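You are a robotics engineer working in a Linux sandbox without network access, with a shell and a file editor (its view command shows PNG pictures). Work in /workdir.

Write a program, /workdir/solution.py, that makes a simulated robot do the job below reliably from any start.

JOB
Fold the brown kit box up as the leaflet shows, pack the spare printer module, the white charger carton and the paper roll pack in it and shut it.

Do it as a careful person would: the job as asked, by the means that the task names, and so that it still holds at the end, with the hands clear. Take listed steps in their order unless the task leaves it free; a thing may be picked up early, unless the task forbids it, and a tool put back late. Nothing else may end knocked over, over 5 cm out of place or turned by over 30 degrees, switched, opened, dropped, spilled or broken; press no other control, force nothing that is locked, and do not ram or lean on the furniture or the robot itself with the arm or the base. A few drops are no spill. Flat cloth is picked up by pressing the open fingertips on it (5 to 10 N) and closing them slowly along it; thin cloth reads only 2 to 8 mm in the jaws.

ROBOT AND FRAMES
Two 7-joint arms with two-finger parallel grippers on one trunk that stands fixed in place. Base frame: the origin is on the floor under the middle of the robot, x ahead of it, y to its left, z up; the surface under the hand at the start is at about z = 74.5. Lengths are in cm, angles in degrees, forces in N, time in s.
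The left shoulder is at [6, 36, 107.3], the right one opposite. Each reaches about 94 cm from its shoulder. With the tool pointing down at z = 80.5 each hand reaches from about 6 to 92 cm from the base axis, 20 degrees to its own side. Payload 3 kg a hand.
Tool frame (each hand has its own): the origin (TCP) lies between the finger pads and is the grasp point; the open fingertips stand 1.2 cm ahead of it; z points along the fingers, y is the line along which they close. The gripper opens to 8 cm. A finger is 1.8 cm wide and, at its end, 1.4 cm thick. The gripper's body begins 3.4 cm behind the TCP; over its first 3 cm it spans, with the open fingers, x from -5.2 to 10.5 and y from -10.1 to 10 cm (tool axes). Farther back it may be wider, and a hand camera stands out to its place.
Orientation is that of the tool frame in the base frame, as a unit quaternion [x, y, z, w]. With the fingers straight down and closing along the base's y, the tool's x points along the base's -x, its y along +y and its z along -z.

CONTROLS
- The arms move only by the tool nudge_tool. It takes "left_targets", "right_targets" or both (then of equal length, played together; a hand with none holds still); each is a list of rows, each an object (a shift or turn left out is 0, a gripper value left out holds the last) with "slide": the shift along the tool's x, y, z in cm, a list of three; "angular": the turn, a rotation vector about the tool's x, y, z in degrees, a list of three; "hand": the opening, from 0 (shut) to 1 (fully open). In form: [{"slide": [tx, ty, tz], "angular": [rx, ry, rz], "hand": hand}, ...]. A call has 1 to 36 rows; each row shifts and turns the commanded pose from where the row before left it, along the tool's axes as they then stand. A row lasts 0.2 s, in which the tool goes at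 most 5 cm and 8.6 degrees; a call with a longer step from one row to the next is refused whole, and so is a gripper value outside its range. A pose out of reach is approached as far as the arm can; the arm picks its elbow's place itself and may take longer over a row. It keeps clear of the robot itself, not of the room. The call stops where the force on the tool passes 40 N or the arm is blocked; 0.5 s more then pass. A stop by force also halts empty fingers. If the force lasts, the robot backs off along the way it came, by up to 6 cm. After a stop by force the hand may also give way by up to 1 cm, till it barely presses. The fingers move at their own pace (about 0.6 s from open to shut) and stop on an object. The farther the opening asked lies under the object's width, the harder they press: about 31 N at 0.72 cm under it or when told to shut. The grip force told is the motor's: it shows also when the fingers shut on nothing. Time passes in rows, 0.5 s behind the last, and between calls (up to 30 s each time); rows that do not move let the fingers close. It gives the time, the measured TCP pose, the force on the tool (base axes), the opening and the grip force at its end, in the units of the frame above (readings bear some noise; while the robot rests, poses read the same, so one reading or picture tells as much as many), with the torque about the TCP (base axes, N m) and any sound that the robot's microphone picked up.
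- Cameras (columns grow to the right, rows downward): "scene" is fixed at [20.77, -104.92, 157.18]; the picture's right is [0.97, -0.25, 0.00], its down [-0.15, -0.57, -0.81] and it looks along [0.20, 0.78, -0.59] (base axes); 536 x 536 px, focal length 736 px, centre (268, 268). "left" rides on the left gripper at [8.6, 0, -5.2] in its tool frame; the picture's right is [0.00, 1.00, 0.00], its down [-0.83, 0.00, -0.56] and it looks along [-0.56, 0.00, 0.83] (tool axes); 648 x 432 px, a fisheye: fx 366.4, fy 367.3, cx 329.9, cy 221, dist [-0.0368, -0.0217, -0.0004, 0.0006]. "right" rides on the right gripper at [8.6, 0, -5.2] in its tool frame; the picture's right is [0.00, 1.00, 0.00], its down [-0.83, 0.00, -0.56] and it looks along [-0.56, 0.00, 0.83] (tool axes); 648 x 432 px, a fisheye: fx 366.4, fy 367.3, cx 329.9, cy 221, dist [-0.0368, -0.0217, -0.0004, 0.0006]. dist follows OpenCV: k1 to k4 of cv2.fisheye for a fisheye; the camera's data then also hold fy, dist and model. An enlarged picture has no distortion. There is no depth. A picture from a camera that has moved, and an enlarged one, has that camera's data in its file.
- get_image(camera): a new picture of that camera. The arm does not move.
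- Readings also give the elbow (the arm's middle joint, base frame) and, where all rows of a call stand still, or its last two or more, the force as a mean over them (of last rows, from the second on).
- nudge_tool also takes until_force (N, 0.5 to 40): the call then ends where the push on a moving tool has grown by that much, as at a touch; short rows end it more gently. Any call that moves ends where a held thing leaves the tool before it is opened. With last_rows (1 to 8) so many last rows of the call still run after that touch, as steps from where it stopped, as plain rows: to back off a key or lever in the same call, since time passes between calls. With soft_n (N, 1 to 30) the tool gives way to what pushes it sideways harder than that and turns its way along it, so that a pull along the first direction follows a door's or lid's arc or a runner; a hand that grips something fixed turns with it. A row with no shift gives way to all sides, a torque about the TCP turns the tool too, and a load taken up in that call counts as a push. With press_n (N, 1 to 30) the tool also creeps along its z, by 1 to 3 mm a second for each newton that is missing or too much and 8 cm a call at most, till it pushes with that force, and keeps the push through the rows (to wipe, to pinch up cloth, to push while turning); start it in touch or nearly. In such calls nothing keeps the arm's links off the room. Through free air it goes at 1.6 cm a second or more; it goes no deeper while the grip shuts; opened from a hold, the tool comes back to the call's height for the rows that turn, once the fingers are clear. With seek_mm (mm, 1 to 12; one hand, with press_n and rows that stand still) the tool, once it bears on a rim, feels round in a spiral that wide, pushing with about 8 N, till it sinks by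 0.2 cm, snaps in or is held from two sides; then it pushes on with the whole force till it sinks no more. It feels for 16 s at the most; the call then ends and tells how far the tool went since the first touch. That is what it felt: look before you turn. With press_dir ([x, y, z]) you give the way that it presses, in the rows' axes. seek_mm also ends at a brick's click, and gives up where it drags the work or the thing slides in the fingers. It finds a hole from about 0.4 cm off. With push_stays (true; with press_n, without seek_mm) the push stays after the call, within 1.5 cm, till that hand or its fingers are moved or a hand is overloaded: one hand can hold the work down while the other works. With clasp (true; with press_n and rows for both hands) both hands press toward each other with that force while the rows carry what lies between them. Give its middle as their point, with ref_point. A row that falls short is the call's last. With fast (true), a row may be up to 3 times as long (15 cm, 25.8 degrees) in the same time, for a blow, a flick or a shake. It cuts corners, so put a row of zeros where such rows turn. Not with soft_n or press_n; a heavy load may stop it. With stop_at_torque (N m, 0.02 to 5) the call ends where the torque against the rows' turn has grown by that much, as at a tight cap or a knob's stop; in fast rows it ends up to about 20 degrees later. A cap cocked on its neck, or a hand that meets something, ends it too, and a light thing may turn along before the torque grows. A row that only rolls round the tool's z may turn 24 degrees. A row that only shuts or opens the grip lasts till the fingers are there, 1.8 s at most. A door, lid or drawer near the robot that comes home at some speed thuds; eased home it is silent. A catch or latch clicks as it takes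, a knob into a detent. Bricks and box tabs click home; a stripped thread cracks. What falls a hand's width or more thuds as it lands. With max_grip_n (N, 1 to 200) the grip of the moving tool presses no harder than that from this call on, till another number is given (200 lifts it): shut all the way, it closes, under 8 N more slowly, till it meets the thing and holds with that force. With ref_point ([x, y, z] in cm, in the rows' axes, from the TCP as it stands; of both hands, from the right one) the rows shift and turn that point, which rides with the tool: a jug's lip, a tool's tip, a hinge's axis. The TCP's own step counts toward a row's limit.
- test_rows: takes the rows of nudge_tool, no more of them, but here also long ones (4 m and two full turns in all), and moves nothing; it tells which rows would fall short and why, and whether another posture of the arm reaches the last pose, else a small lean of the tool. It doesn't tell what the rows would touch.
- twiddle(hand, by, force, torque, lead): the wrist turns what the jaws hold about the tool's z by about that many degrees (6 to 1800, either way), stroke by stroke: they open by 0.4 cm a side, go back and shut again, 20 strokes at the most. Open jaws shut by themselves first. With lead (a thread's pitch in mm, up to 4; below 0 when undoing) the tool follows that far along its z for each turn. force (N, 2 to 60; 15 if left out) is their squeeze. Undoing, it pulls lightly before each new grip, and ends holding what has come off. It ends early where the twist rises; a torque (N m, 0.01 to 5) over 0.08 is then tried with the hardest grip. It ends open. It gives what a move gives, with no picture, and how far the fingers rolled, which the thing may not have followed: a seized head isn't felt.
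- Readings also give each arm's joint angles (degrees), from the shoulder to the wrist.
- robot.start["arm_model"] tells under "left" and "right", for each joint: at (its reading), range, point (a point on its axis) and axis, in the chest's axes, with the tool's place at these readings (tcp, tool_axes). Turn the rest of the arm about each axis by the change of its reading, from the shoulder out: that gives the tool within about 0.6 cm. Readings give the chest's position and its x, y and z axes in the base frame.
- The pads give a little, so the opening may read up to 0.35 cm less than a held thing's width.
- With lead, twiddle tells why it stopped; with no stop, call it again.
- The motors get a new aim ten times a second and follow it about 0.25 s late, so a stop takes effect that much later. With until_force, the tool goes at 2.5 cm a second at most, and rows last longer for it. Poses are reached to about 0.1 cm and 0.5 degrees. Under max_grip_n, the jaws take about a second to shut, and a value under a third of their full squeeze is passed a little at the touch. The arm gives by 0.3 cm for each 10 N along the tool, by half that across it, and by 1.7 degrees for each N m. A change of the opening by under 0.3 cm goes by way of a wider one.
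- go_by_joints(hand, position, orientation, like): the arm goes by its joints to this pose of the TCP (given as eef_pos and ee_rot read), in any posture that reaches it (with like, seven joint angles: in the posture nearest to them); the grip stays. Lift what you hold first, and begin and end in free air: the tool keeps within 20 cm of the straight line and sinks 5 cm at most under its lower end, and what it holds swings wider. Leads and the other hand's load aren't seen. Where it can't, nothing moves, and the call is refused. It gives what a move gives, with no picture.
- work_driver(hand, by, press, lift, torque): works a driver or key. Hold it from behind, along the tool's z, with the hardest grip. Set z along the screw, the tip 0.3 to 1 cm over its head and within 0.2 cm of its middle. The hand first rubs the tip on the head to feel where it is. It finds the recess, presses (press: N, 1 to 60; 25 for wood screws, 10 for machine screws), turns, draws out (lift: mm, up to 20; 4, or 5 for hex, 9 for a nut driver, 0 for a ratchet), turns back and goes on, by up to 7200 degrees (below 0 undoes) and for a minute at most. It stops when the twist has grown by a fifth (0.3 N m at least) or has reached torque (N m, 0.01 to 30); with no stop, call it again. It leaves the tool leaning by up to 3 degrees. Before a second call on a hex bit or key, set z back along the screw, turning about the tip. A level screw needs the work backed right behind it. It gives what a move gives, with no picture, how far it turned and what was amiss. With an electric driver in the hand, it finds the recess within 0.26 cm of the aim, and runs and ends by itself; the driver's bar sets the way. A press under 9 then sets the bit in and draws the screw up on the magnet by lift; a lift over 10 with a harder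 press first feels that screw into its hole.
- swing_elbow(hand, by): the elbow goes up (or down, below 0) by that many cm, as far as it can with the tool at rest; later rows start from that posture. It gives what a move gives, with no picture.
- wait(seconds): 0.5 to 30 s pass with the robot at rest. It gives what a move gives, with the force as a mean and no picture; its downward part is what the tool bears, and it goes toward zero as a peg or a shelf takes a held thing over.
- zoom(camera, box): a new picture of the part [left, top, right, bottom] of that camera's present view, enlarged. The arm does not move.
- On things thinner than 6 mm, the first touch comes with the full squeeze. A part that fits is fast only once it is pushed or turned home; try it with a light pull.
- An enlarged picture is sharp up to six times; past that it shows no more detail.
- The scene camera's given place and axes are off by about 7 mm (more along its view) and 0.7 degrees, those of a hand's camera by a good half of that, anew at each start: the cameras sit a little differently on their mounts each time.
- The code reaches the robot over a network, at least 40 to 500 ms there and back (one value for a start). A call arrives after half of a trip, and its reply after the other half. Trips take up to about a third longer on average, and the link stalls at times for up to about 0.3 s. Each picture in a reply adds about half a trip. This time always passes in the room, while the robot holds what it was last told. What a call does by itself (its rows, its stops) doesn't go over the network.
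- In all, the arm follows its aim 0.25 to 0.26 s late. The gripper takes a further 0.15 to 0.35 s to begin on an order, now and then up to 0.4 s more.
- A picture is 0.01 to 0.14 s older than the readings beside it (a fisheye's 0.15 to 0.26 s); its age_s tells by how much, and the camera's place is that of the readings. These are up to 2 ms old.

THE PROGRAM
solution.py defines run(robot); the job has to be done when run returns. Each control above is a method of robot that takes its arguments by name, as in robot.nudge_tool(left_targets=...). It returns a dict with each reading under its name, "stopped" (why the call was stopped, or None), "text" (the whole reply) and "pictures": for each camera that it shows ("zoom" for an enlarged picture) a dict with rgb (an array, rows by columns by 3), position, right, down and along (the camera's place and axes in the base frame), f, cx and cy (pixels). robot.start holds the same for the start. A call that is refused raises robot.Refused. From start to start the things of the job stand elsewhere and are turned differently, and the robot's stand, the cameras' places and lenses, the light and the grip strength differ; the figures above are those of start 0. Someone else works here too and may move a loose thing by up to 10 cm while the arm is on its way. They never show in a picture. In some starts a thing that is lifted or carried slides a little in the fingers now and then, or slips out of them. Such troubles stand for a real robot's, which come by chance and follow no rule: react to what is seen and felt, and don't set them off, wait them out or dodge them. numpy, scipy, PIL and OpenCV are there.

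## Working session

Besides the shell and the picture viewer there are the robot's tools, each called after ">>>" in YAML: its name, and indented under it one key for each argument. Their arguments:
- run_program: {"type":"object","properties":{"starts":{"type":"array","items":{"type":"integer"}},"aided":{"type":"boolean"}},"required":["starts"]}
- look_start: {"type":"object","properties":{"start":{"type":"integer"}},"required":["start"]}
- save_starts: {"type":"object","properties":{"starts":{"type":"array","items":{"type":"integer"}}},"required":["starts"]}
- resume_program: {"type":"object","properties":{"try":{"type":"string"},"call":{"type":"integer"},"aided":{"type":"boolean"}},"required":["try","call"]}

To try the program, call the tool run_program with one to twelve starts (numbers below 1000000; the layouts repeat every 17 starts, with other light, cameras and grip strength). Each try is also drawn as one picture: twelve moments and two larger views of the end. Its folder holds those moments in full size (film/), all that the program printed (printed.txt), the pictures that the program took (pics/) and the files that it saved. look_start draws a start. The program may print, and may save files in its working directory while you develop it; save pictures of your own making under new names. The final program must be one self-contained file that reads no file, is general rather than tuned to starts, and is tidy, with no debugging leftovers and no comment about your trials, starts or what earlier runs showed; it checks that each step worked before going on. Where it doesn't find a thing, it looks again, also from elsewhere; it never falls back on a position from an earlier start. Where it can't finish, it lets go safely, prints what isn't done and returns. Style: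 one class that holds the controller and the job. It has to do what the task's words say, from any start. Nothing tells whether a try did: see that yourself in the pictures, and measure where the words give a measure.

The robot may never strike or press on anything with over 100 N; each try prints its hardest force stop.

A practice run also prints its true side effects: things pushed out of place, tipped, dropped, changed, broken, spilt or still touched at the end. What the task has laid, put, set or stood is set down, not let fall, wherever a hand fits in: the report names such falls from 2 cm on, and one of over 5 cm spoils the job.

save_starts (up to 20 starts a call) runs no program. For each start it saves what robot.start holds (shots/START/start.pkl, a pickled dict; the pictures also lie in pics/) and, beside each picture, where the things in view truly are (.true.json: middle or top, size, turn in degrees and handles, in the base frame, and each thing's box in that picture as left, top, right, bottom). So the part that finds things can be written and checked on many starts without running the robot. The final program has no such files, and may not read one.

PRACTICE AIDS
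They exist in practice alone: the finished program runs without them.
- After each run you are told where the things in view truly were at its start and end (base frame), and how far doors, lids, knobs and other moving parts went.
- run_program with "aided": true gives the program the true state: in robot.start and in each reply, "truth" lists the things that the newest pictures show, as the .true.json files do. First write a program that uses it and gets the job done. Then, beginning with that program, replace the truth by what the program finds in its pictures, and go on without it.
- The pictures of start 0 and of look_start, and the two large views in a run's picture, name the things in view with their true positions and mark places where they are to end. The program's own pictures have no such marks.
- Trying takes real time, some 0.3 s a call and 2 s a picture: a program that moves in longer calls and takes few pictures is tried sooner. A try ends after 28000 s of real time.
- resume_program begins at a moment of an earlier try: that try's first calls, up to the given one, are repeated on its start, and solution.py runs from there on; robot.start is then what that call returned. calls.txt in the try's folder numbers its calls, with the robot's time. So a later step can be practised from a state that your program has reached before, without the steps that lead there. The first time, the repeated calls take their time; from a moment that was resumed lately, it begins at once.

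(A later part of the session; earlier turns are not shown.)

```bash
cd /workdir; cat src/c_see.py; cat src/dev.py
```

```text
    # ------------------------------------------------------------------ seeing

    def shoot(self, hand, centre, half=40, height=0.):
        """Takes a picture with a hand's camera and redraws it as a map of the table around the centre.

        With a height, the map is of the plane that far over the table, which then stands in for it.
        """
        picture = self.robot.get_image(camera=hand)['pictures'][hand]
        opening = self.reply[f'{hand}_opening']
        classes, brownness = self.classify(picture['rgb'])
        for side in (-1, 1):
            finger = np.array([(x * width, side * (opening / 2 + y), z) for x in (-1, 1)
                               for width, thickness, z in ((.9, 1.4, 1.2), (1.3, 2.8, -3.4)) for y in (0, thickness)])
            outline = cv2.convexHull(project(picture, (finger - CAMERA) @ CAMERA_AXES)).astype(np.int32)
            cv2.fillConvexPoly(classes, outline, UNSEEN)
            cv2.polylines(classes, [outline], True, UNSEEN, 44)
        return self.redraw(SimpleNamespace(hand=hand, picture=picture, layers=(classes, brownness), height=height,
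                                           corner=np.asarray(centre[:2], float) - half, width=2 * half))

    def redraw(self, shot):
        """Draws a shot's map by what is now known of its camera's mount."""
        shot.eye, shot.axes = self.camera(shot, self.mounts[shot.hand])
        shot.eye[2] -= shot.height
        steps = np.arange(0, shot.width, CELL)
        cells = np.stack(np.broadcast_arrays(shot.corner[0] + steps, shot.corner[1] + steps[:, None], TABLE), -1)
        pixels = project(shot.picture, (cells - shot.eye) @ shot.axes)
        shot.classes = cv2.remap(shot.layers[0], pixels, None, cv2.INTER_NEAREST)
        shot.brownness = cv2.remap(shot.layers[1], pixels, None, cv2.INTER_LINEAR)
        shot.card = (shot.classes == BROWN).astype(np.float32) - (shot.classes == MAT)
        return shot

    @staticmethod
    def camera(shot, mount):
        """The camera's place and axes, with the shift and turn of its mount put right."""
        axes = np.column_stack([shot.picture[key] for key in ('right', 'down', 'along')])
        return (shot.picture['position'] + axes @ mount[:3],
                axes @ Rotation.from_rotvec(mount[3:], degrees=True).as_matrix())

    @staticmethod
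    def classify(rgb):
        """Each pixel's colour class, and a measure that runs from -1 on the mat to 1 on card."""
        red, green, blue = np.moveaxis(cv2.GaussianBlur(rgb.astype(np.float32), (0, 0), .8) + 6, -1, 0)
        tint = np.stack([(green - red) / (green + red), (green - blue) / (green + blue)], -1)
        bright = (red + green + blue) / 3
        on_mat = (tint[..., 0] > .09) & (tint[..., 1] > -.06) & (bright > 35)
        mat = np.median(tint[on_mat], 0) if on_mat.sum() > 2000 else np.array([.2, .08])
        card = mat + [-.28, .055]  # a camera's colour cast shifts all tints alike
        grey = (mat + card) / 2 - [.06, .105]
        samples = [mat, card, grey, mat + [.16, .1], grey + [.3, -.25], grey + [-.08, .55], grey + [-.5, 0]]
        classes = np.argmin([np.sum((tint - sample) ** 2, -1) for sample in samples], 0).astype(np.uint8) + MAT
        lit = np.median(bright[on_mat]) if on_mat.any() else bright.mean()
        brownness = (1 - 2 * (tint[..., 0] - card[0]) / (mat[0] - card[0])).astype(np.float32)
        near_mat, near_card = (cv2.dilate(np.uint8(classes == kind), np.ones((7, 7))) > 0 for kind in (MAT, BROWN))
        blurred = (classes == PALE) & near_mat & near_card  # where the two mix, they look grey
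        classes[blurred] = np.where(brownness[blurred] > 0, BROWN, MAT)
        classes[(classes == PALE) & (bright < .62 * lit) | (bright < .22 * lit)] = DARK
        return classes, brownness

    @staticmethod
    def fill(shot, bodies, shape=None, corner=None):
        """The cells of a map that convex bodies, given by their corners, cover."""
        mask = np.zeros(shape or shot.classes.shape, np.uint8)
        for corners in bodies:
            cells = (shadow(corners.reshape(-1, 3), shot.eye) - (shot.corner if corner is None else corner)) / CELL
            cv2.fillConvexPoly(mask, cv2.convexHull(np.round(cells * 16).astype(np.int32)), 1, shift=4)
        return mask

    def silhouette(self, shot, place, folds, panels=PANELS, floor=0.):
        return self.fill(shot, [placed(prism(PANELS[name][3], CARD) @ axes.T + shift + floor * UP, place)
                                for name, (axes, shift) in folded(folds).items() if name in panels])

    def rim(self, place, folds):
        """Points along all panels' edges, on both faces of the card, and the edges' directions."""
        points, directions = [], []
        for name, (axes, shift) in folded(folds).items():
            spots, along = self.rim_spots[name]
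            points.append(spots @ axes.T + shift)
            directions.append(along @ axes.T)
        return placed(np.concatenate(points, 1), place), np.concatenate(directions) @ turn(UP, place[2]).T

    @staticmethod
    def spots_along(outline):
        spots, along = [], []
        for start, end in zip(outline, np.roll(outline, -1, 0)):
            length = np.linalg.norm(end - start)
            for distance in np.arange(.45, length - .4, .5):
                spots.append(start + (end - start) * distance / length)
                along.append((*(end - start) / length, 0))
        return prism(spots, CARD), np.array(along)

    def match_edges(self, shot, place, folds, reach):
        """Pairs the model's outline with the places where card gives way to the mat."""
        def read(cells, where, order=0):
            return map_coordinates(cells, np.moveaxis((where - shot.corner) / CELL, -1, 0)[::-1], order=order)

        points, directions = self.rim(place, folds)
        seen = shadow(points, shot.eye)
        normals = (shadow(points[0] + .01 * directions, shot.eye) - seen[0])[:, ::-1] * [1, -1]
        lengths = np.linalg.norm(normals, axis=1, keepdims=True)
        normals /= np.maximum(lengths, 1e-9)
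        covered, middle = self.silhouette(shot, place, folds), seen.mean(0)
        normals[read(covered, middle + .45 * normals) > 0] *= -1
        outer = np.where((np.sum((seen[1] - seen[0]) * normals, 1) > 0)[:, None], seen[1], seen[0])
        free = lengths[:, 0] > .003
        for distance in (.2, .5, .9):
            free &= read(covered, outer + distance * normals) == 0
        for distance in (-.9, .9):
            free &= np.isin(read(shot.classes, outer + distance * normals), (MAT, BROWN))
        offsets = np.arange(-reach - .4, reach + .45, .1)
        lines = outer[:, None] + offsets[:, None] * normals[:, None]
        value, kind = read(shot.brownness, lines, 1), read(shot.classes, lines)
        crossing = (value[:, 4:-5] > 0) & (value[:, 5:-4] <= 0) & (kind[:, 1:-8] == BROWN) & (kind[:, 9:] == MAT)
        nearest = np.argmin(np.where(crossing, np.abs(offsets[4:-5]), np.inf), 1) + 4
        index = np.flatnonzero(free & crossing.any(1))
        inside, outside = value[index, nearest[index]], value[index, nearest[index] + 1]
        found = lines[index, nearest[index]] + (.1 * inside / (inside - outside))[:, None] * normals[index]
        rays = (np.column_stack([found, np.full(len(found), TABLE)]) - shot.eye) @ shot.axes
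        return SimpleNamespace(index=index, normals=normals[index], rays=rays, wanted=int(free.sum()))

    def fit_box(self, shots, place, folds, hands=()):
        """Refines the box's place, its bent creases and the mounts of these hands' cameras from the outline.

        Returns them with the share of the outline that lies where the model has it.
        """
        loose = [name for name, angle in folds.items() if angle]
        start = np.concatenate([place, [folds[name] for name in loose], *(self.mounts[hand] for hand in hands)])
        stiffness = (.12 / np.concatenate([[50.] * 3, [6.] * len(loose), [.5] * 6 * len(hands)])) ** 2

        def unpack(values):
            mounts = dict(zip(hands, values[3 + len(loose):].reshape(-1, 6)))
            return values[:3], {**folds, **dict(zip(loose, values[3:]))}, {**self.mounts, **mounts}

        def gaps(values):
            place, folds, mounts = unpack(values)
            points, result = self.rim(place, folds)[0], []
            for shot, match in zip(shots, matches):
                eye, axes = self.camera(shot, mounts[shot.hand])
                away = shadow(points[:, match.index], eye) - shadow(eye + match.rays @ axes.T, eye)
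                result.append(np.sum(away * match.normals, -1).max(0))
            return np.concatenate(result)

        values = start
        for reach in (1.6, 1., .6, .3):
            matches = [self.match_edges(shot, *unpack(values)[:2], reach + .6 * bool(hands)) for shot in shots]
            if sum(len(match.index) for match in matches) < 30:
                return (*unpack(start), 0.)
            for _ in range(2):
                gap, slopes = gaps(values), approx_fprime(values, gaps, .001)
                weighted = slopes.T / (1 + (3 * gap / reach) ** 2)
                values = values - np.linalg.solve(weighted @ slopes + np.diag(stiffness),
                                                  weighted @ gap + stiffness * (values - start))
        return (*unpack(values), np.sum(np.abs(gaps(values)) < .25) / sum(match.wanted for match in matches))

    def search_box(self, shot, headings):
        """The place, anywhere on the map, at which the box in its present shape covers the most card."""
        def coarse(cells):
            return cv2.resize(cells.astype(np.float32), None, fx=.25, fy=.25, interpolation=cv2.INTER_AREA)

        card, best = cv2.copyMakeBorder(coarse(shot.card), *[20] * 4, cv2.BORDER_CONSTANT, value=0), None
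        middle = shot.corner + CELL * len(shot.card) / 2
        for heading in headings:
            mask = coarse(self.silhouette(shot, (*middle, heading), self.folds))
            left, top, width, height = cv2.boundingRect((mask > 0).astype(np.uint8))
            scores = cv2.matchTemplate(card, mask[top:top + height, left:left + width], cv2.TM_CCORR)
            _, score, _, spot = cv2.minMaxLoc(scores)
            if best is None or score > best[0]:
                best = score, np.array([*(middle + 4 * CELL * (np.subtract(spot, (left, top)) - 20)), heading])
        return best[1]

    def scan_creases(self, shot, place, unsure):
        """The folds, with those angles of the unsure creases at which the box covers the most card."""
        def merit(folds):
            return (np.sum(shot.card * self.silhouette(shot, place, folds)) * CELL ** 2
                    - .03 * sum(abs(folds[name] - self.folds[name]) for name in unsure))

        folds = self.folds
        if 'back wall' in unsure:
            folds = max(({**folds, 'back wall': wall, 'lid': lid} for wall in np.arange(1., 92, 9)
                         for lid in np.arange(1., 100, 9)), key=merit)
        for name in unsure:
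            folds = max(({**folds, name: angle} for angle in np.arange(-31. if 'ear' in name.split() else 1., 112, 4)),
                        key=merit)
        return folds

    def locate(self, shot, *unsure):
        """Finds the box in a shot, with the angles of the unsure creases; tells whether it was found."""
        def guesses():
            yield self.fit_box([shot], self.place, self.folds)[0]
            yield self.place
            yield self.fit_box([shot], self.search_box(shot, self.place[2] + np.arange(-45, 46, 3)), self.folds)[0]

        fits = []
        for guess in guesses():
            fits.append(self.fit_box([shot], guess, self.scan_creases(shot, guess, unsure)))
            if fits[-1][3] > .9:
                break
        place, folds, _, share = max(fits, key=lambda fit: fit[3])
        if share > .84:
            self.place = place
            self.folds.update({name: folds[name] for name in ('back wall', 'lid', *unsure)})
        return share > .84

    @staticmethod
    def table_in(shot):
        """The cells of a map that lie within the outline of the mat."""
        table = np.zeros_like(shot.classes)
        mat = cv2.morphologyEx((shot.classes == MAT).astype(np.uint8), cv2.MORPH_OPEN, np.ones((25, 25)))
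        return cv2.fillConvexPoly(table, cv2.convexHull(cv2.findNonZero(mat)), 1) if mat.any() else table

    def best_spot(self, shot, evidence, clutter, near, within):
        """The spot of the table with the most evidence for a thing and the least clutter round it, or None."""
        ring = (disc_mean(clutter, 8) * 64 - disc_mean(clutter, 6) * 36) / 28
        allowed = self.table_in(shot)
        if near is not None:
            seen = (shadow(np.array([*near[:2], TABLE + 2]), shot.eye) - shot.corner) / CELL
            allowed &= cv2.circle(np.zeros_like(allowed), seen.astype(int).tolist(), int(within / CELL), 1, -1)
        _, score, _, spot = cv2.minMaxLoc((evidence - 1.5 * ring) * allowed)
        return shot.corner + CELL * np.array(spot) if score > .4 else None

    def find_thing(self, shot, name, near=None, floor=0.):
        """The place (x, y, heading of its first side) of a thing that lies flat in a shot, or None."""
        classes, pale = shot.classes, shot.classes == PALE
        if name == MODULE:
            evidence = disc_mean(classes == DARK, 2.8) / .7
        elif name == CARTON:
            evidence = (.6 * disc_mean(pale | (classes == BLUE), 2.6) - 2 * disc_mean(classes == GREEN, 3.5)
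                        + np.minimum(.4, 4 * disc_mean(classes == BLUE, 3.5)))
        else:
            evidence = np.minimum(disc_mean(classes == GREEN, 3.2) / .35, disc_mean(pale, 3.2) / .25).clip(0, 1.2)
        spot = self.best_spot(shot, evidence, pale | (classes == DARK), near, 14)
        return None if spot is None else self.fit_thing(shot, name, self.table_in(shot), spot, floor)

    def fit_thing(self, shot, name, region, spot, floor, headings=range(0, 180, 15)):
        """The place about a spot of the map at which a thing covers most of its colours in a region, or None."""
        body, height = body_of(name), THINGS[name].size[2]
        size, corner = int(18 / CELL), spot - 9
        centre = ((corner - shot.corner) / CELL + (size - 1) / 2).tolist()

        def patch(cells):
            return cv2.getRectSubPix(cells.astype(np.float32), (size, size), centre)

        own = np.isin(shot.classes, THINGS[name].colours) * region
        signs = cv2.GaussianBlur(patch(own - np.abs(shot.card)), (0, 0), 1.5)

        def cover(place):
            return self.fill(shot, [placed(body + floor * UP, place)], signs.shape, corner)

        def misfit(place):
            return -np.sum(signs * cover(place))

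        middle = spot + (shot.eye[:2] - spot) * (floor + height / 2) / (shot.eye[2] - TABLE)
        starts = sorted(((*middle, heading) for heading in headings), key=misfit)[:4]
        place = min((minimize(misfit, start, method='Nelder-Mead', options=dict(
            initial_simplex=start + np.vstack([np.zeros(3), np.diag([.6, .6, 8])]), xatol=.03, fatol=2))
            for start in starts), key=lambda result: result.fun).x
        if name == ROLLS:
            band = np.argwhere(patch(shot.classes == GREEN) * cover(place) > .5)[:, ::-1]
            if len(band) > 20 and np.var(band @ level(place[2])[:2]) < np.var(band @ level(place[2] + 90)[:2]):
                place[2] += 90
        return place if -misfit(place) > .4 * cover(place).sum() else None

    def signs_of(self, shot, name):
        """A map that is 1 on a thing's colours and -1 on mat and card, but 0 on other things and off the table."""
        others = [placed(body_of(other, .3), self.things[other]) for other in self.things if other != name]
        if self.leaflet is not None:
            others.append(prism(self.leaflet, 0) + TABLE * UP + [[(0, 0, 0)], [(12 * LEAFLET_SLOPE, 0, 12)]])
        return (np.isin(shot.classes, THINGS[name].colours) * self.table_in(shot) * (1 - self.fill(shot, others))
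                - np.abs(shot.card) * (1 - self.silhouette(shot, self.place, self.folds, WALLS)))

    def fit_lie(self, shots, name, spot):
        """How a thing near a spot must lie to cover its colours best: its middle and its sides' directions."""
        signs = [cv2.GaussianBlur(self.signs_of(shot, name), (0, 0), 2) for shot in shots]

        def lie(values, sides):
            return values[:3], Rotation.from_rotvec(values[3:], degrees=True).as_matrix() @ sides

        def misfit(values, sides):
            middle, sides = lie(values, sides)
            corners = middle + corners_of(name, sides)
            sunk = max(0, TABLE - corners[:, 2].min())
            return 300 * sunk - sum(np.sum(sign * self.fill(shot, [corners])) for shot, sign in zip(shots, signs))

        def refine(values, sides, rounds):
            simplex = values + np.vstack([np.zeros(6), np.diag([.8, .8, .8, 15, 15, 15])])
            result = minimize(misfit, values, (sides,), 'Nelder-Mead', options=dict(initial_simplex=simplex, maxfev=rounds))
            return result.fun, result.x, sides

        tips = [turn(X, angle) for angle in range(0, 360, 45)] + [turn(Y, angle) for angle in (-45, 45, 90)]
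        fits = [(0, np.array([*spot, TABLE + 2.5, 0, 0, 0]), turn(UP, heading) @ tip)
                for heading in range(0, 360, 45) for tip in tips]
        for count, rounds in ((len(fits), 50), (16, 200), (4, 300)):
            fits = sorted((refine(*fit[1:], rounds) for fit in fits[:count]), key=lambda fit: fit[0])
        return lie(*fits[0][1:])

    @staticmethod
    def borders(shots, before, after):
        """The points at which, going away from the robot, one colour class gives way to another."""
        points = []
        for shot in shots:
            first, second = (np.isin(shot.classes, kinds) for kinds in (before, after))
            step = first[:, :-12] & first[:, 3:-9] & second[:, 8:-4] & second[:, 12:]
            points.append(shot.corner + CELL * (np.argwhere(step[::4])[:, ::-1] * [1, 4] + [6, 0]))
        return np.concatenate(points)

    def find_leaflet(self, shots):
        """The ends of the leaflet's foot, the right one first, or None."""
        points = self.borders(shots, (MAT,), (PALE,))
        points = points[(points[:, 0] > 50) & (points[:, 0] < 90) & (points[:, 1] > -62)]
        best = points[:0]
        for heading in range(-40, 41):
            depth = points @ level(heading)[:2]
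            counts, edges = np.histogram(depth, np.arange(0, 130, .5))
            middle = edges[np.argmax(np.convolve(counts, [1, 2, 1], 'same'))] + .25
            if np.sum(np.abs(depth - middle) < .75) > len(best):
                best = points[np.abs(depth - middle) < .75]
        if len(best) < 60:
            return None
        line, ends = np.polyfit(best[:, 1], best[:, 0], 1), np.percentile(best[:, 1], [1, 99])
        return np.column_stack([np.polyval(line, ends), ends])

    def find_table_edge(self, shots):
        """The x at which the table begins."""
        points = self.borders(shots, (PALE, DARK), (MAT,))
        points = points[(points[:, 0] < 48) & (points[:, 1] > -55)]
        counts, edges = np.histogram(points[:, 0], np.arange(0, 50, 1.5))
        return edges[np.argmax(counts)] + .75



import json, pickle, base64, time
np.set_printoptions(suppress=True, precision=2, linewidth=200)
class Spy:
    def __init__(s, robot): s.r=robot; s.start=robot.start; s.Refused=robot.Refused; s.n=OFFSET; s.truth={}; s.see(robot.start); s.log=open('log.txt','w'); s.owner=None
    def see(s, r):
        for t in r.get('truth',[]): s.truth[t['name']]=t
    def angles(s): return ' '.join(f"{''.join(w[0] for w in k[14:].split())}={t['now']:.0f}" for k,t in sorted(s.truth.items()) if 'now' in t and abs(t['now'])>.5)
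    def __getattr__(s, name):
        def call(**kw):
            import sys
            r=getattr(s.r,name)(**kw); s.n+=1; old=dict(s.truth); s.see(r); o=s.owner; extra=''
            for t in r.get('truth',[]):
                if 'now' in t or t['name'] not in old or 'centre' not in t or 'inside' in t['name'] or 'divider' in t['name'] or 'kit box' in t['name']: continue
                d=np.subtract(t['centre'],old[t['name']]['centre'])
                if 'left_eef_pos' in r and any(k in t['name'] for k in THINGS) and np.linalg.norm(np.subtract(r['left_eef_pos'],t['centre']))<4 and r['left_gripper_force']>5:
                    extra+=f" HELD{np.round(Rotation.from_quat(r['left_ee_rot']).inv().apply(np.subtract(t['centre'],r['left_eef_pos'])),1)}t{t['tilt']}"
                elif np.linalg.norm(d)>(.5 if 'box' not in t['name'] else 2.5): extra+=f" MOVED {t['name'][-8:]}{np.round(d,1)}t{t.get('tilt')}"
            f=sys._getframe(); names=[]
            while f and len(names)<3:
                if f.f_code.co_name not in ('call','move','go','shift','stay','fly','travel'): names.append(f'{f.f_code.co_name}:{f.f_lineno}')
                f=f.f_back
            line=f"#{s.n} {r.get('time',0):.0f} {'<'.join(names[:2])} "
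            if name=='nudge_tool':
                for h in HANDS:
                    if h+'_targets' in kw: line+=f"{h[0]}{o.axes.T@(r[h+'_eef_pos']-placed((0,0,0),o.place))} F{np.round(o.axes.T@r.get(h+'_mean force',r[h+'_force']),1)} o{r[h+'_opening']} "
                b=s.truth.get('brown kit box')
                if b: line+=f"box{np.round(o.axes.T@(b['centre']-placed((0,0,0),o.place)),1)} {(b['yaw']-o.place[2])%360-180:.0f} "
                line+=s.angles()+(' STOP '+r['stopped'][:150] if r['stopped'] else '')
                for h in HANDS:
                    if h+'_targets' in kw and o.leaflet is not None:
                        p,R=o.aim[h]; worst=-9
                        for row in kw[h+'_targets']:
                            p=p+R@row.get('slide',[0,0,0]); R=R@Rotation.from_rotvec(row.get('angular',[0,0,0]),degrees=True).as_matrix()
                            pts=p+HAND_OUTLINE@R.T; pts=pts[pts[:,2]<TABLE+28]
                            if len(pts): worst=max(worst,o.past_leaflet(pts).max())
                        if worst>0: line+=f' !!LEAFLET {h} {worst:.1f}'
                line+=''.join(' !!'+l.replace('out of reach, approached as far as the arm can','OOR')[:200] for l in r['text'].split('\n') if 'out of reach' in l or 'heard' in l)
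            if 'left_elbow' in r:
                with open('joints.txt','a') as f: f.write(f"#{s.n} {names[0]} "+' '.join(f"{h[0]} {np.round(r[h+'_eef_pos']).astype(int)} q{np.round(r[h+'_joint angles']).astype(int)} e{np.round(r[h+'_elbow']).astype(int)}" for h in HANDS)+'\n')
            s.log.write(line+extra+'\n'); s.log.flush()
            return r
        return call
class Dev(KitBoxPacker):
    KEYS=('mounts','place','folds','things','leaflet','stations','holding','load','dropped','doubted','packed','pinning','clicks','aim')
    def attempt(self, what, step, arguments, creases):
        pickle.dump(({k:getattr(self,k) for k in self.KEYS},what),open(f'state_{self.robot.n}.pkl','wb'))
        self.robot.log.write(f'== {what} at {self.robot.n}\n')
        if STOP and what.startswith(STOP): return False
        ok=super().attempt(what, step, arguments, creases)
        b=self.robot.truth.get('brown kit box')
        e=np.array([*(self.place[:2]-b['centre'][:2]),(self.place[2]-b['yaw'])%360-180]) if b else self.place
        line=f"#{self.robot.n} {what[5:]} {'' if ok else 'FAILED'} {e} "+' '.join(f'{self.folds[c]:.0f}' for c in creases)
        self.robot.log.write('   '+line+' | '+self.robot.angles()+'\n')
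        if what.startswith('find'): self.robot.log.write(f'   {self.mounts} {self.leaflet} {self.stations}\n')
        if VERBOSE or not ok: print(line)
        return ok
    def locate(self, shot, *unsure):
        ok=super().locate(shot,*unsure)
        self.robot.log.write(f"   locate {ok} {self.place} share {self.fit_box([shot],self.place,self.folds)[3]:.2f} "+' '.join(f"{''.join(w[0] for w in k.split())}={v:.0f}" for k,v in self.folds.items() if v)+'\n')
        return ok
    def find_thing(self, shot, name, **kw):
        p=super().find_thing(shot,name,**kw); t=[t for k,t in self.robot.truth.items() if name in k]
        self.robot.log.write(f"   find {name} {p} true {[(x['centre'],x['yaw'],x['tilt']) for x in t]}\n")
        return p
    def recover(self, creases):
        import traceback; self.robot.log.write('   TROUBLE '+' | '.join(l.strip() for l in traceback.format_exc().split('\n')[-8:] if 'line' in l or 'Error' in l or 'Refused' in l).replace('File ','')[-300:]+'\n')
        super().recover(creases)
    def shift_of(self, name):
        place=self.things[name]; d=super().shift_of(name); t=[t for k,t in self.robot.truth.items() if name in k]
        self.robot.log.write(f"   shift {name} {d} true {[np.round(x['centre'][:2]-place[:2],2) for x in t]}\n")
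        return d
    def look_at_dropped(self):
        name=self.dropped; m,s=lie=super().look_at_dropped(); t=[t for k,t in self.robot.truth.items() if name in k]
        line=f"   lie {name[-6:]} {self.axes.T@(m-placed((0,0,0),self.place))} tilt {np.degrees(np.arccos(abs(s[2,2]))):.0f} h {self.things[name][2]%180:.0f} slopes {s[2]} cost {self.grasps(name,True,lie)[0].cost:.1f} | "+''.join(f"err {np.round(m-x['centre'],1)} tilt {x['tilt']} yaw {x['yaw']%180:.0f} {x['foot_top_z']}" for x in t)
        self.robot.log.write(line+'\n')
        return lie
    def steps(self):
        steps=super().steps()
        while FIRST and steps[0][0]!=FIRST: steps.pop(0)
        return steps
def run(robot):
    global FIRST
    spy=Spy(robot); job=spy.owner=Dev(spy); FIRST=None
    if STATE:
        state,FIRST=pickle.loads(base64.b64decode(STATE)); job.__dict__.update(state)
    job.work()
```

```bash
cd /workdir; sed -n 1,430p src/d_job.py
```

```text
    # ------------------------------------------------------------------ looking

    @staticmethod
    def viewpoint(target, distance, heading=180., lean=30.):
        """The tool pose, with open fingers, whose camera looks at a point of the table from this distance."""
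        axes = pointing_down(level(heading), level(heading), -lean)
        eye = np.array([*target[:2], TABLE]) - distance * axes @ CAMERA_AXES[:, 2]
        return eye - axes @ CAMERA, axes, WIDEST

    def look(self, hand, target, distance, heading=180., lean=30., half=40., clear=False):
        """Takes a shot of the table around the target; with clear, the other hand makes way."""
        goals = {other: self.standby(other) for other in HANDS if clear}
        self.travel(exact=False, **{**goals, hand: self.viewpoint(target, distance, heading, lean)})
        self.untwist()
        return self.shoot(hand, target, half)

    def is_free(self, hand):
        return not self.holding and not self.pinning[hand]

    def look_at_box(self, *unsure, middle=(0, -7), heading=180., lean=30.):
        """Measures the box's place and the angles of the unsure creases, from farther away if need be."""
        target = placed((*middle, 0), self.place)
        for distance, swing in ((38, 0), (46, 35), (50, -35)):
            shot = self.look('right', target, distance, heading + swing, lean, clear=self.is_free('left'))
            if self.locate(shot, *unsure):
                return shot
        raise RuntimeError('the box is not to be seen')

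    def look_around_blank(self, overview):
        """Takes shots of the flat blank from several sides with both cameras; gives them and its rough place."""
        self.travel(exact=False, left=self.viewpoint((52, 20), 52, lean=15), right=self.viewpoint(overview, 52, lean=15))
        shots = [self.shoot('right', (52, -22), 45), self.shoot('left', (52, 5))]
        place = self.search_box(shots[0], np.arange(-90, 90, 3))
        shots += [self.look('right', placed((0, -7, 0), place), 38, heading, 25) for heading in (270, 350)]
        self.travel(exact=False, right=self.standby('right'), left=self.viewpoint((52, 2), 52, lean=15))
        return [*shots, self.shoot('left', (52, -5)), self.look('left', placed((0, 6, 0), place), 32, 100, 20)], place

    def survey(self):
        """Finds the blank, the leaflet and the table's edge, and how both cameras sit on their mounts."""
        for overview in ((52, -26), (48, -16), (56, -34)):
            self.mounts = {hand: np.zeros(6) for hand in HANDS}
            shots, place = self.look_around_blank(overview)
            for _ in range(2):
                place, _, self.mounts, share = self.fit_box(shots, place, self.folds, HANDS)
                shots = [self.redraw(shot) for shot in shots]
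            if share > .84:
                self.place, self.leaflet = place, self.find_leaflet(shots)
                edge = self.find_table_edge(shots)
                self.stations = {name: self.station(*station, edge) for name, station in STATIONS.items()}
                return True
        raise RuntimeError('the blank is not to be seen')

    def past_leaflet(self, points):
        """How far points stand past the leaflet's leaning face; negative ones are clear of it."""
        if self.leaflet is None:
            return np.full(len(points), -np.inf)
        along = unit(self.leaflet[1] - self.leaflet[0])
        offsets = points[:, :2] - self.leaflet.mean(0)
        beside = np.abs(offsets @ along) - np.linalg.norm(self.leaflet[1] - self.leaflet[0]) / 2 - 1
        return np.minimum(offsets @ [along[1], -along[0]] - LEAFLET_SLOPE * (points[:, 2] - TABLE), -beside)

    def station(self, place, reach, edge):
        """Shifts a work station so that the box bears on the table and the work clears the leaflet."""
        place = np.array([max(place[0], edge + 9), *place[1:]], float)
        while self.past_leaflet(placed(reach, place)).max() > -.3 and place[0] > edge + 7:
            place[0] -= .25
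        return place

    def look_for_things(self, names):
        """Finds these things on the table, from other places too if need be; gives the first shot."""
        missing, first = set(names), None
        for target, heading in (((52, 14), 180), ((58, 0), 180), ((50, 26), 180), ((50, 8), 100), ((45, -12), 150)):
            shot = self.look('left', target, 48, heading, 15, clear=True)
            first = first or shot
            for name in sorted(missing):
                place = self.find_thing(shot, name)
                if place is not None:
                    self.things[name] = place
                    missing.remove(name)
            if not missing:
                return first
        raise RuntimeError(f'not to be seen: {", ".join(sorted(missing))}')

    def look_at_thing(self, name):
        """Measures a thing's place from close by."""
        for _ in range(3):
            target = self.things[name]
            away = target[:2] - SHOULDER['left']
            far = np.linalg.norm(away) > 66
            heading = 180 + np.degrees(np.arctan2(away[1], away[0])) * far
            shot = self.look('left', target, 28, heading, 3 if far else 22, half=24, clear=True)
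            place = self.find_thing(shot, name, near=target)
            if place is None:
                self.look_for_things([name])
                continue
            self.things[name] = place
            if np.linalg.norm(place[:2] - target[:2]) < 4:
                return
        raise RuntimeError(f'the {name} is not to be seen from close by')

    def look_at_dropped(self):
        """Measures from three sides how the dropped thing has landed."""
        name = self.dropped
        for heading in (180, 100, 260):
            shot = self.look('left', self.things[name], 42, heading, 22, clear=True)
            own = (self.signs_of(shot, name) > 0) & ((shot.classes == DARK) == (name == MODULE))
            spot = self.best_spot(shot, disc_mean(own, 2.4), own, self.things[name], 24)
            if spot is not None:
                shots = [self.look('left', spot, 30, side, 8, half=14) for side in (80, 180, 280)]
                middle, sides = self.fit_lie(shots, name, spot)
                self.things[name] = np.array([*middle[:2], np.degrees(np.arctan2(sides[1, 0], sides[0, 0]))])
                return middle, sides
        raise RuntimeError(f'the dropped {name} is not to be seen')

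    # ------------------------------------------------------------------ carrying things

    def is_in_tray(self, name):
        local = (self.things[name][:2] - self.place[:2]) @ self.axes[:2, :2]
        return self.folds['front wall'] > 80 and np.all(np.abs(local) < (9.7, 7.9))

    def crowding(self, name, fingers):
        """How far the corners of two fingers beside a thing reach into other things and the tray's walls."""
        depth = 0.
        for other in self.things.keys() - {name}:
            local = (fingers - placed((0, 0, 0), self.things[other])) @ turn(UP, self.things[other][2])
            depth += max(0, .3 - (np.abs(local[..., :2]) - np.divide(THINGS[other].size[:2], 2)).max(-1).min())
        if self.folds['front wall'] > 80:
            for corners in (fingers - placed((0, 0, 0), self.place)) @ self.axes:
                outside = (np.abs(corners[:, :2]) - (9.66, 7.55)).max(1)
                between_ears = np.all(np.abs(corners[:, 0]) < 3.4) and np.all(corners[:, 1] < 0)
                depth += max(0, 1 + (outside.max() if self.is_in_tray(name) else -outside.min())) * (not between_ears)
        return depth

    def grasps(self, name, wide=False, lie=None):
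        """The ways to grip a thing, flat or in a given lie, the best first; the cost grows with what is in the way.

        With wide, also those across its length. Each comes with the turn that lays the thing flat.
        """
        thing, place, options = THINGS[name], self.things[name], []
        middle, sides = lie or (placed(thing.size[2] / 2 * UP, place), turn(UP, place[2]))
        homeward, face = np.array([*SHOULDER['left'] - middle[:2], 0]), sides[:, 2] * np.copysign(1, sides[2, 2])
        lean = np.clip(3.5 * (np.linalg.norm(homeward) - 76), 0, 16)
        for quarter in range(0, 4, 1 if wide else 2):
            closing, width = sides[:, 1 - quarter % 2], thing.size[1 - quarter % 2]
            heading = (np.degrees(np.arctan2(closing[1], closing[0])) + 180 * (quarter // 2) - 30) % 360 - 60
            camera, opening = level(heading), min(WIDEST, width + 1.6)
            axes = pointing_down(camera, camera * np.sign(camera @ homeward), lean)
            tip = middle + (thing.size[2] / 2 - thing.depth) * UP - thing.off * camera * (not wide)
            tipped = np.degrees(np.arctan2(np.cross(face, UP) @ axes[:, 1], face[2]))
            righting = turn(axes[:, 1], np.clip(tipped, -38, 38))
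            fingers = tip + np.array([[(x, side * (opening / 2 + y), 0) for x in (-1, 1) for y in (0, 1.9)]
                                      for side in (-1, 1)]) @ axes.T
            cost = (max(0, self.past_leaflet(tip + (HAND_OUTLINE - TIP) @ axes.T).max() + 1)
                    + self.crowding(name, fingers) + lean / 8 * (1 - abs(camera @ unit(homeward))) + 3 * (heading < -15)
                    + 4 * max(0, abs(closing[2]) - .35) + 2 * max(0, -.25 - righting[2] @ camera))
            options.append(SimpleNamespace(
                name=name, cost=cost, liking=cost + .3 * (quarter % 2) + abs(heading - 180) / 900, heading=heading,
                lean=lean, pose=(tip - axes @ TIP, axes), width=width, opening=opening, across=quarter % 2,
                middle=middle, corners=corners_of(name, sides), righting=righting))
        return sorted(options, key=lambda option: option.liking)

    def is_awkward(self, name):
        """Tells whether a thing lies so that it cannot be gripped in the way in which it is packed."""
        grasp = self.grasps(name)[0]
        return grasp.cost > .2 or grasp.lean > 0

    def shift_of(self, name):
        """How far a thing under the left fingers has moved and turned since it was measured."""
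        place, height = self.things[name], THINGS[name].size[2]
        shot = self.shoot('left', place, 16, height)
        # Neither pale things behind it nor the tray's walls before it must draw the fit away.
        region = self.fill(shot, [placed(body_of(name, .3) - height * UP, place)])
        shot.card *= 1 - self.silhouette(shot, self.place, self.folds, WALLS, -height)
        seen = self.fit_thing(shot, name, region, shadow(placed(height / 2 * DOWN, place), shot.eye), -height, place[2:])
        if seen is None:
            return np.full(3, np.inf)
        return np.array([*(seen - place)[:2], (seen[2] - place[2] + 90) % 180 - 90])

    def pick(self, grasp):
        """Grips a thing and lifts it, over the tray's walls once these are up."""
        name, (position, axes) = grasp.name, grasp.pose
        top = grasp.middle[2] + grasp.corners[:, 2].max()
        self.fly('left', (np.array([*position[:2], top + 1 + TIP[2]]), axes, grasp.opening))
        sure = name == self.dropped or np.linalg.norm(self.things[name][:2] - self.doubted) < .7
        if not sure and np.any(np.abs(self.shift_of(name)) > (.8, .8, 12)):
            self.doubted = self.things[name][:2]
            raise RuntimeError(f'the {name} is no longer where it was seen')
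        if self.go('left', grasp.pose, step=.5, until_force=5) and self.pose('left')[0][2] > position[2] + .4:
            self.dropped = name
            raise RuntimeError(f'a finger met something beside the {name}')
        if abs(self.grip('left', 0, max_grip_n=20) - grasp.width) > (1 if name == self.dropped else .5):
            self.grip('left', grasp.opening, max_grip_n=200)
            self.dropped = name
            raise RuntimeError(f'the {name} was not between the fingers')
        grasp.width, self.load = self.reply['left_opening'], grasp
        self.shift('left', self.lift() * UP, step=2)

    def lift(self):
        return 6.4 if self.folds['front wall'] > 80 else 4.

    def set_down(self, grasp, pose):
        """Carries the gripped thing level to over a pose, lowers it till it stands and lets go."""
        (position, axes), (goal, goal_axes) = self.aim['left'], pose
        height = grasp.pose[0][2] + self.lift()
        self.go('left', (np.array([*position[:2], height]), axes), step=2)
        if self.leaflet is not None and position[0] > self.leaflet[1, 0] - 3:
            self.go('left', (np.array([self.leaflet[1, 0] - 3, position[1], height]), axes), step=3)
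        self.travel(0., left=(np.array([*goal[:2], height]), goal_axes))
        if abs(self.reply['left_opening'] - grasp.width) > 1:
            raise RuntimeError(f'the {grasp.name} slipped out')
        self.go('left', (np.array([*goal[:2], height - .3]), goal_axes), step=.5)
        self.go('left', (goal + .5 * DOWN, goal_axes), step=.3, until_force=3)
        if self.load and self.pose('left')[0][2] > goal[2] + 1.8:
            raise RuntimeError(f'the {grasp.name} met something on its way down')
        self.load = None
        self.grip('left', grasp.width + .6, max_grip_n=200)
        self.shift('left', 7 * UP, step=1.5)

    def clearances(self, points):
        """How far points lie outside the part of the table that the box and the fingers will sweep."""
        sweeps = [(self.place, 13, 11)] if self.folds['front wall'] > 80 else [
            (self.place, 13, 17), (self.stations['near side'], 17, 19.5), (self.stations['walls'], 17, 23),
            (self.stations['lid'], 14, 12)]
        corners = [placed([(x, y, 0) for x in (-wide, wide) for y in (-33, front)], place) for place, wide, front in sweeps]
        area = cv2.convexHull(np.concatenate(corners)[:, :2].astype(np.float32))
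        return np.array([-cv2.pointPolygonTest(area, (float(x), float(y)), True) for x, y, *_ in points])

    def put_aside(self, name, shot, lie=None):
        """Moves a thing to the nearest free spot of the mat in a shot, turned so that it is easy to grip."""
        if not lie:
            self.look_at_thing(name)
        own = self.fill(shot, [placed(body_of(name, 1.5), self.things[name])])
        room = cv2.erode(((shot.classes == MAT) | (own > 0)).astype(np.uint8),
                         np.ones((int(9 / CELL), int(9.5 / CELL))), borderValue=0)
        spots = shot.corner + 8 * CELL * np.argwhere(room[::8, ::8])[:, ::-1]
        spots = [spot for spot, clearance in zip(spots, self.clearances(spots))
                 if clearance > 5.2 and 30 < np.linalg.norm(spot - SHOULDER['left']) < 70
                 and self.past_leaflet(np.array([[*spot, TABLE]]))[0] < -12
                 and all(np.linalg.norm(spot - place[:2]) > 9 for other, place in self.things.items() if other != name)]
        if not spots:
            raise RuntimeError(f'there is no room to put the {name} aside')
        spot = min(spots, key=lambda spot: np.linalg.norm(spot - self.things[name][:2]))
        grasp = self.grasps(name, True, lie)[0]
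        heading = min((90, 270) if grasp.across else (0, 180), key=lambda angle: abs(angle - grasp.heading))
        spin, (position, axes) = turn(UP, heading - grasp.heading) @ grasp.righting, grasp.pose
        middle = np.array([*spot, TABLE - np.min(grasp.corners @ spin[2])])
        self.pick(grasp)
        self.set_down(grasp, (middle + spin @ (position - grasp.middle), spin @ axes))
        self.things[name] = np.array([*spot, heading - 90 * grasp.across])

    def draw_along(self, name, lie):
        """Draws a thing in the tray to where the fingers can get beside it, by a light press on its top."""
        middle, sides = lie
        corners = middle + corners_of(name, sides)
        way = min((length * level(heading) for length in (1.5, 3) for heading in range(0, 360, 45)), key=lambda way: (
            self.grasps(name, True, (middle + way, sides))[0].cost + self.crowding(name, np.array([corners + way]))))
        over = np.array([*middle[:2], corners[:, 2].max() + 2.5])
        self.fly('left', (over, self.axes @ pointing_down(-X), 0))
        if self.shift('left', (over[2] - TABLE - 2) * DOWN, step=.3, until_force=2):
            self.shift('left', way @ self.axes, step=.25, rest=1, **self.pressing('left', DOWN, 3))
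        self.shift('left', 6 * UP, step=1)

    def retrieve(self):
        """Sees to it that the dropped thing lies flat on the mat, however and wherever it has landed."""
        name = self.dropped
        for count in range(6):
            middle, sides = lie = self.look_at_dropped()
            if abs(sides[2, 2]) > .94 and middle[2] < TABLE + 2.4 and not self.is_in_tray(name):
                self.dropped = None
                return
            if self.is_in_tray(name) and count < 3 and self.grasps(name, True, lie)[0].cost > .3:
                self.draw_along(name, lie)
            else:
                self.put_aside(name, self.look('left', (52, 14), 48, 180, 15), lie)
        raise RuntimeError(f'the dropped {name} does not come to lie flat')

    def clear_the_way(self):
        """Moves aside each thing that lies in the work area or could not be packed from where it lies."""
        if self.dropped:
            self.retrieve()
        for _ in range(7):
            shot = self.look_for_things(THINGS)
            in_the_way = dict(zip(self.things, self.clearances(self.things.values()) < 4.4))
            names = [name for name in THINGS if in_the_way[name] or self.is_awkward(name)]
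            if not names:
                return True
            self.put_aside(min(names, key=lambda name: self.grasps(name, wide=True)[0].liking - in_the_way[name]), shot)
        return False

    # ------------------------------------------------------------------ folding the tray

    def is_at(self, station, short=(1.3, 1.3, 3)):
        error = self.place - self.stations[station]
        return np.all(error < (1.3, 1.3, 3)) and np.all(-error < short)

    def slide(self, station):
        """Brings the box to a station and lets go of it. The flat blank may stop short of the leaflet's side."""
        goal = self.stations[station].copy()
        if self.folds['near side'] < 8:
            for _ in range(4):
                if self.is_at(station, (2.5, 1.5, 7.5)):
                    return
                if self.drag(goal):
                    goal -= np.clip(self.place - self.stations[station], (0, -1, 0), (1, 1, 2))
            raise RuntimeError('the blank does not slide to its station')
        if self.folds['near side'] > 65 and not self.is_at(station):
            self.carry(station)
            self.release()
            self.shift('left', 7 * UP)

    def drag(self, goal):
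        """Slides the flat blank, caged between the shut fingers in two of its inner corners.

        Tells whether the fingers went the whole way.
        """
        nook = np.array([9.2, -28.65, 0])
        tight = self.past_leaflet(placed(nook + (HAND_OUTLINE - CAMERA_CORNER) @ pointing_down(-X).T, self.place)).max()
        corners = {'left': (pointing_down(-X), BACK_CORNER, np.array([-9.35, 14.95, 0]), Y - X),
                   'right': (pointing_down(-X, -X, 12 * (tight > -1.5)), CAMERA_CORNER, nook, X - Y)}
        sag = dict.fromkeys(HANDS, 0.)

        def cage(play, height):
            return {hand: (*self.put(axes, edge, corner + play * away + (height + sag[hand]) * UP), 0)
                    for hand, (axes, edge, corner, away) in corners.items()}

        def lead(play, height, way=np.zeros(3), rows=1):
            poses = []
            for _ in range(rows):
                self.place = self.place + way / rows
                poses.append(cage(play, height))
            met = self.move(**{hand: [pose[hand] for pose in poses] for hand in HANDS},
                            step=.3 if rows == 1 else 2, until_force=12)
            for hand in HANDS:
                sag[hand] += .5 * (self.aim[hand][0][2] - self.pose(hand)[0][2] - sag[hand])
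            return met

        self.travel(**cage(.8, 1.2))
        way = goal - self.place
        count = int(np.linalg.norm(way * (1, 1, .5)) / 4) + 1
        stages = [(.8, .5), (.8, .2), (.2, .15), *[(.2, .15, way / count, 10)] * count]
        halted = any(lead(*stage) for stage in stages)
        self.move(**{hand: [(self.aim[hand][0] + self.axes @ (.8 * corners[hand][3] + rise * UP), self.aim[hand][1])
                            for rise in (.2, 1.2)] for hand in HANDS}, step=.3, until_force=40)
        self.look_at_box()
        return not halted

    def peel(self, hand, hinge, outward, length, top, lean, force):
        """Lifts a panel that lies flat on the table by its edge.

        The fingers push against the edge, walk it up by rocking from one to the other, get under it and rise.
        """
        gap, half = 2., 2.4
        flat = pointing_down(outward)
        along = flat[:, 1]
        first, second = BACK_CORNER + half * Y, BACK_CORNER - half * Y
        twist, rock = np.degrees(.13 / half), np.degrees(.3 / half)

        def axes(roll, yaw, leaning=0.):
            return (turn(np.cross(UP, outward), leaning) @ turn(np.cross(outward, along), yaw * twist)
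                    @ turn(np.cross(along, UP), roll * rock) @ flat)

        def height():
            return min(self.where(hand, (x, y, 1.24), True)[2] for x in (-.9, .9) for y in (-half, half))

        start = np.array([*(hinge + (length + .5) * outward + half * along)[:2], .7])
        self.fly(hand, (*self.put(axes(0, 1), first, start), gap))
        self.shift(hand, (.32 - height()) * UP, step=.2, rest=1)
        for _ in range(5):
            self.shift(hand, (.11 - height()) * UP, step=.12, rest=1)
            if self.shift(hand, -1.4 * outward, step=.15, until_force=2.5) and height() < .19:
                break
            self.shift(hand, (start - self.where(hand, first)) @ outward * outward, step=.3)
        else:
            raise RuntimeError('the edge of the card was not felt')
        self.stay(hand, 2, **self.pressing(hand, -outward, force))
        edge, pivot, way = self.where(hand, first) @ outward, self.where(hand, second), []
        for roll, yaw, give in ((.35, 1, .05), (.7, 1, .15), (1, 1, .25), (1, .4, .4), (1, 0, .6), (1, -.4, .4), (1, -1, .25)):
            tool = axes(roll, yaw)
            behind = max(0, outward @ tool @ (second - first))
            way.append(self.put(tool, second, pivot + outward * (edge - pivot @ outward - give / length + behind)))
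        self.go(hand, *way, **self.pressing(hand, -outward, force))
        contact, lowest, way = second - .5 * UP, np.degrees(.6 / length), []
        origin = self.where(hand, contact)
        for part in np.linspace(0, 1, 10)[1:]:
            inward, rise = np.subtract(cos_sin(lowest + part * (top - lowest)), cos_sin(lowest)) * length
            way.append(self.put(axes(max(0, 1 - 1.5 * part), -min(1, 3 - 3 * part), lean * part), contact,
                                origin + (inward - .1 * rise) * outward + rise * UP))
        self.go(hand, *way, rest=1, **self.pressing(hand, -outward, force))

    def fold_side(self, side):
        """Creases a side well past upright, so that it springs back to upright."""
        sign, name = SIDES[side], f'{side} side'
        worker, holder = HANDS if side == 'near' else HANDS[::-1]
        self.slide(name)
        outward, hinge = sign * X, np.array([9.66 * sign, -5.5 * sign, CARD / 2])

        def under(angle, radius, lean):
            cos, sin = cos_sin(angle)
            return self.put(pointing_down(outward, outward, lean), BACK_CORNER,
                            hinge + radius * (cos * outward + sin * UP) + CARD / 2 * (sin * outward - cos * UP))

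        holding = pointing_down(-outward, -outward, 15 if side == 'near' else 0)
        self.travel(**{worker: self.put(pointing_down(outward), TIP, (17 * sign, -11 * sign, 11)),
                       holder: self.put(holding, TIP, (-6 * sign, 5.5 * sign, 11))})
        self.pin(holder, (-5 * sign, 4.4 * sign), holding, 4.8, 22)
        if self.folds[name] < 35:
            self.peel(worker, hinge, outward, 5.05 * cos_sin(self.folds[name])[0], 36, 20, 6)
        else:
            self.fly(worker, (*under(15, 6, 20), 2.))
        self.go(worker, *map(under, np.linspace(40, 161, 16), np.linspace(4.3, 4.2, 16), np.linspace(20, 28, 16)),
                step=1.5, rest=41)
        self.go(worker, *map(under, np.linspace(135, 75, 5), np.linspace(4.2, 4.6, 5), np.linspace(28, 15, 5)), step=1.5)
        self.shift(worker, (2 * sign, -5.5 * sign, 8))
        self.unpin(holder)
        self.folds.update({name: 90., f'{side} back ear': -25., f'{side} front ear': -25.})
        self.look_at_box(name)
        return self.folds[name] > 83

    def swing_ear(self, hand, pose_at, clearance):
        """Sweeps an ear well past square with the shut fingers and lets it spring back."""
        self.fly(hand, (*pose_at(0, clearance), 0), 10.)
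        self.go(hand, *map(pose_at, np.linspace(0, 156, 12)), step=1.2, rest=15)
        self.go(hand, *map(pose_at, (130, 110, 90, 75, 60)), step=1.5)

    def fold_front_ear(self, side):
        """Folds an ear in, then nudges its side, which has leant out meanwhile, back to upright."""
        sign, name = SIDES[side], f'{side} front ear'

        def pose_at(angle, clearance=0.):
            mirror = np.array([sign, 1, 1])
```

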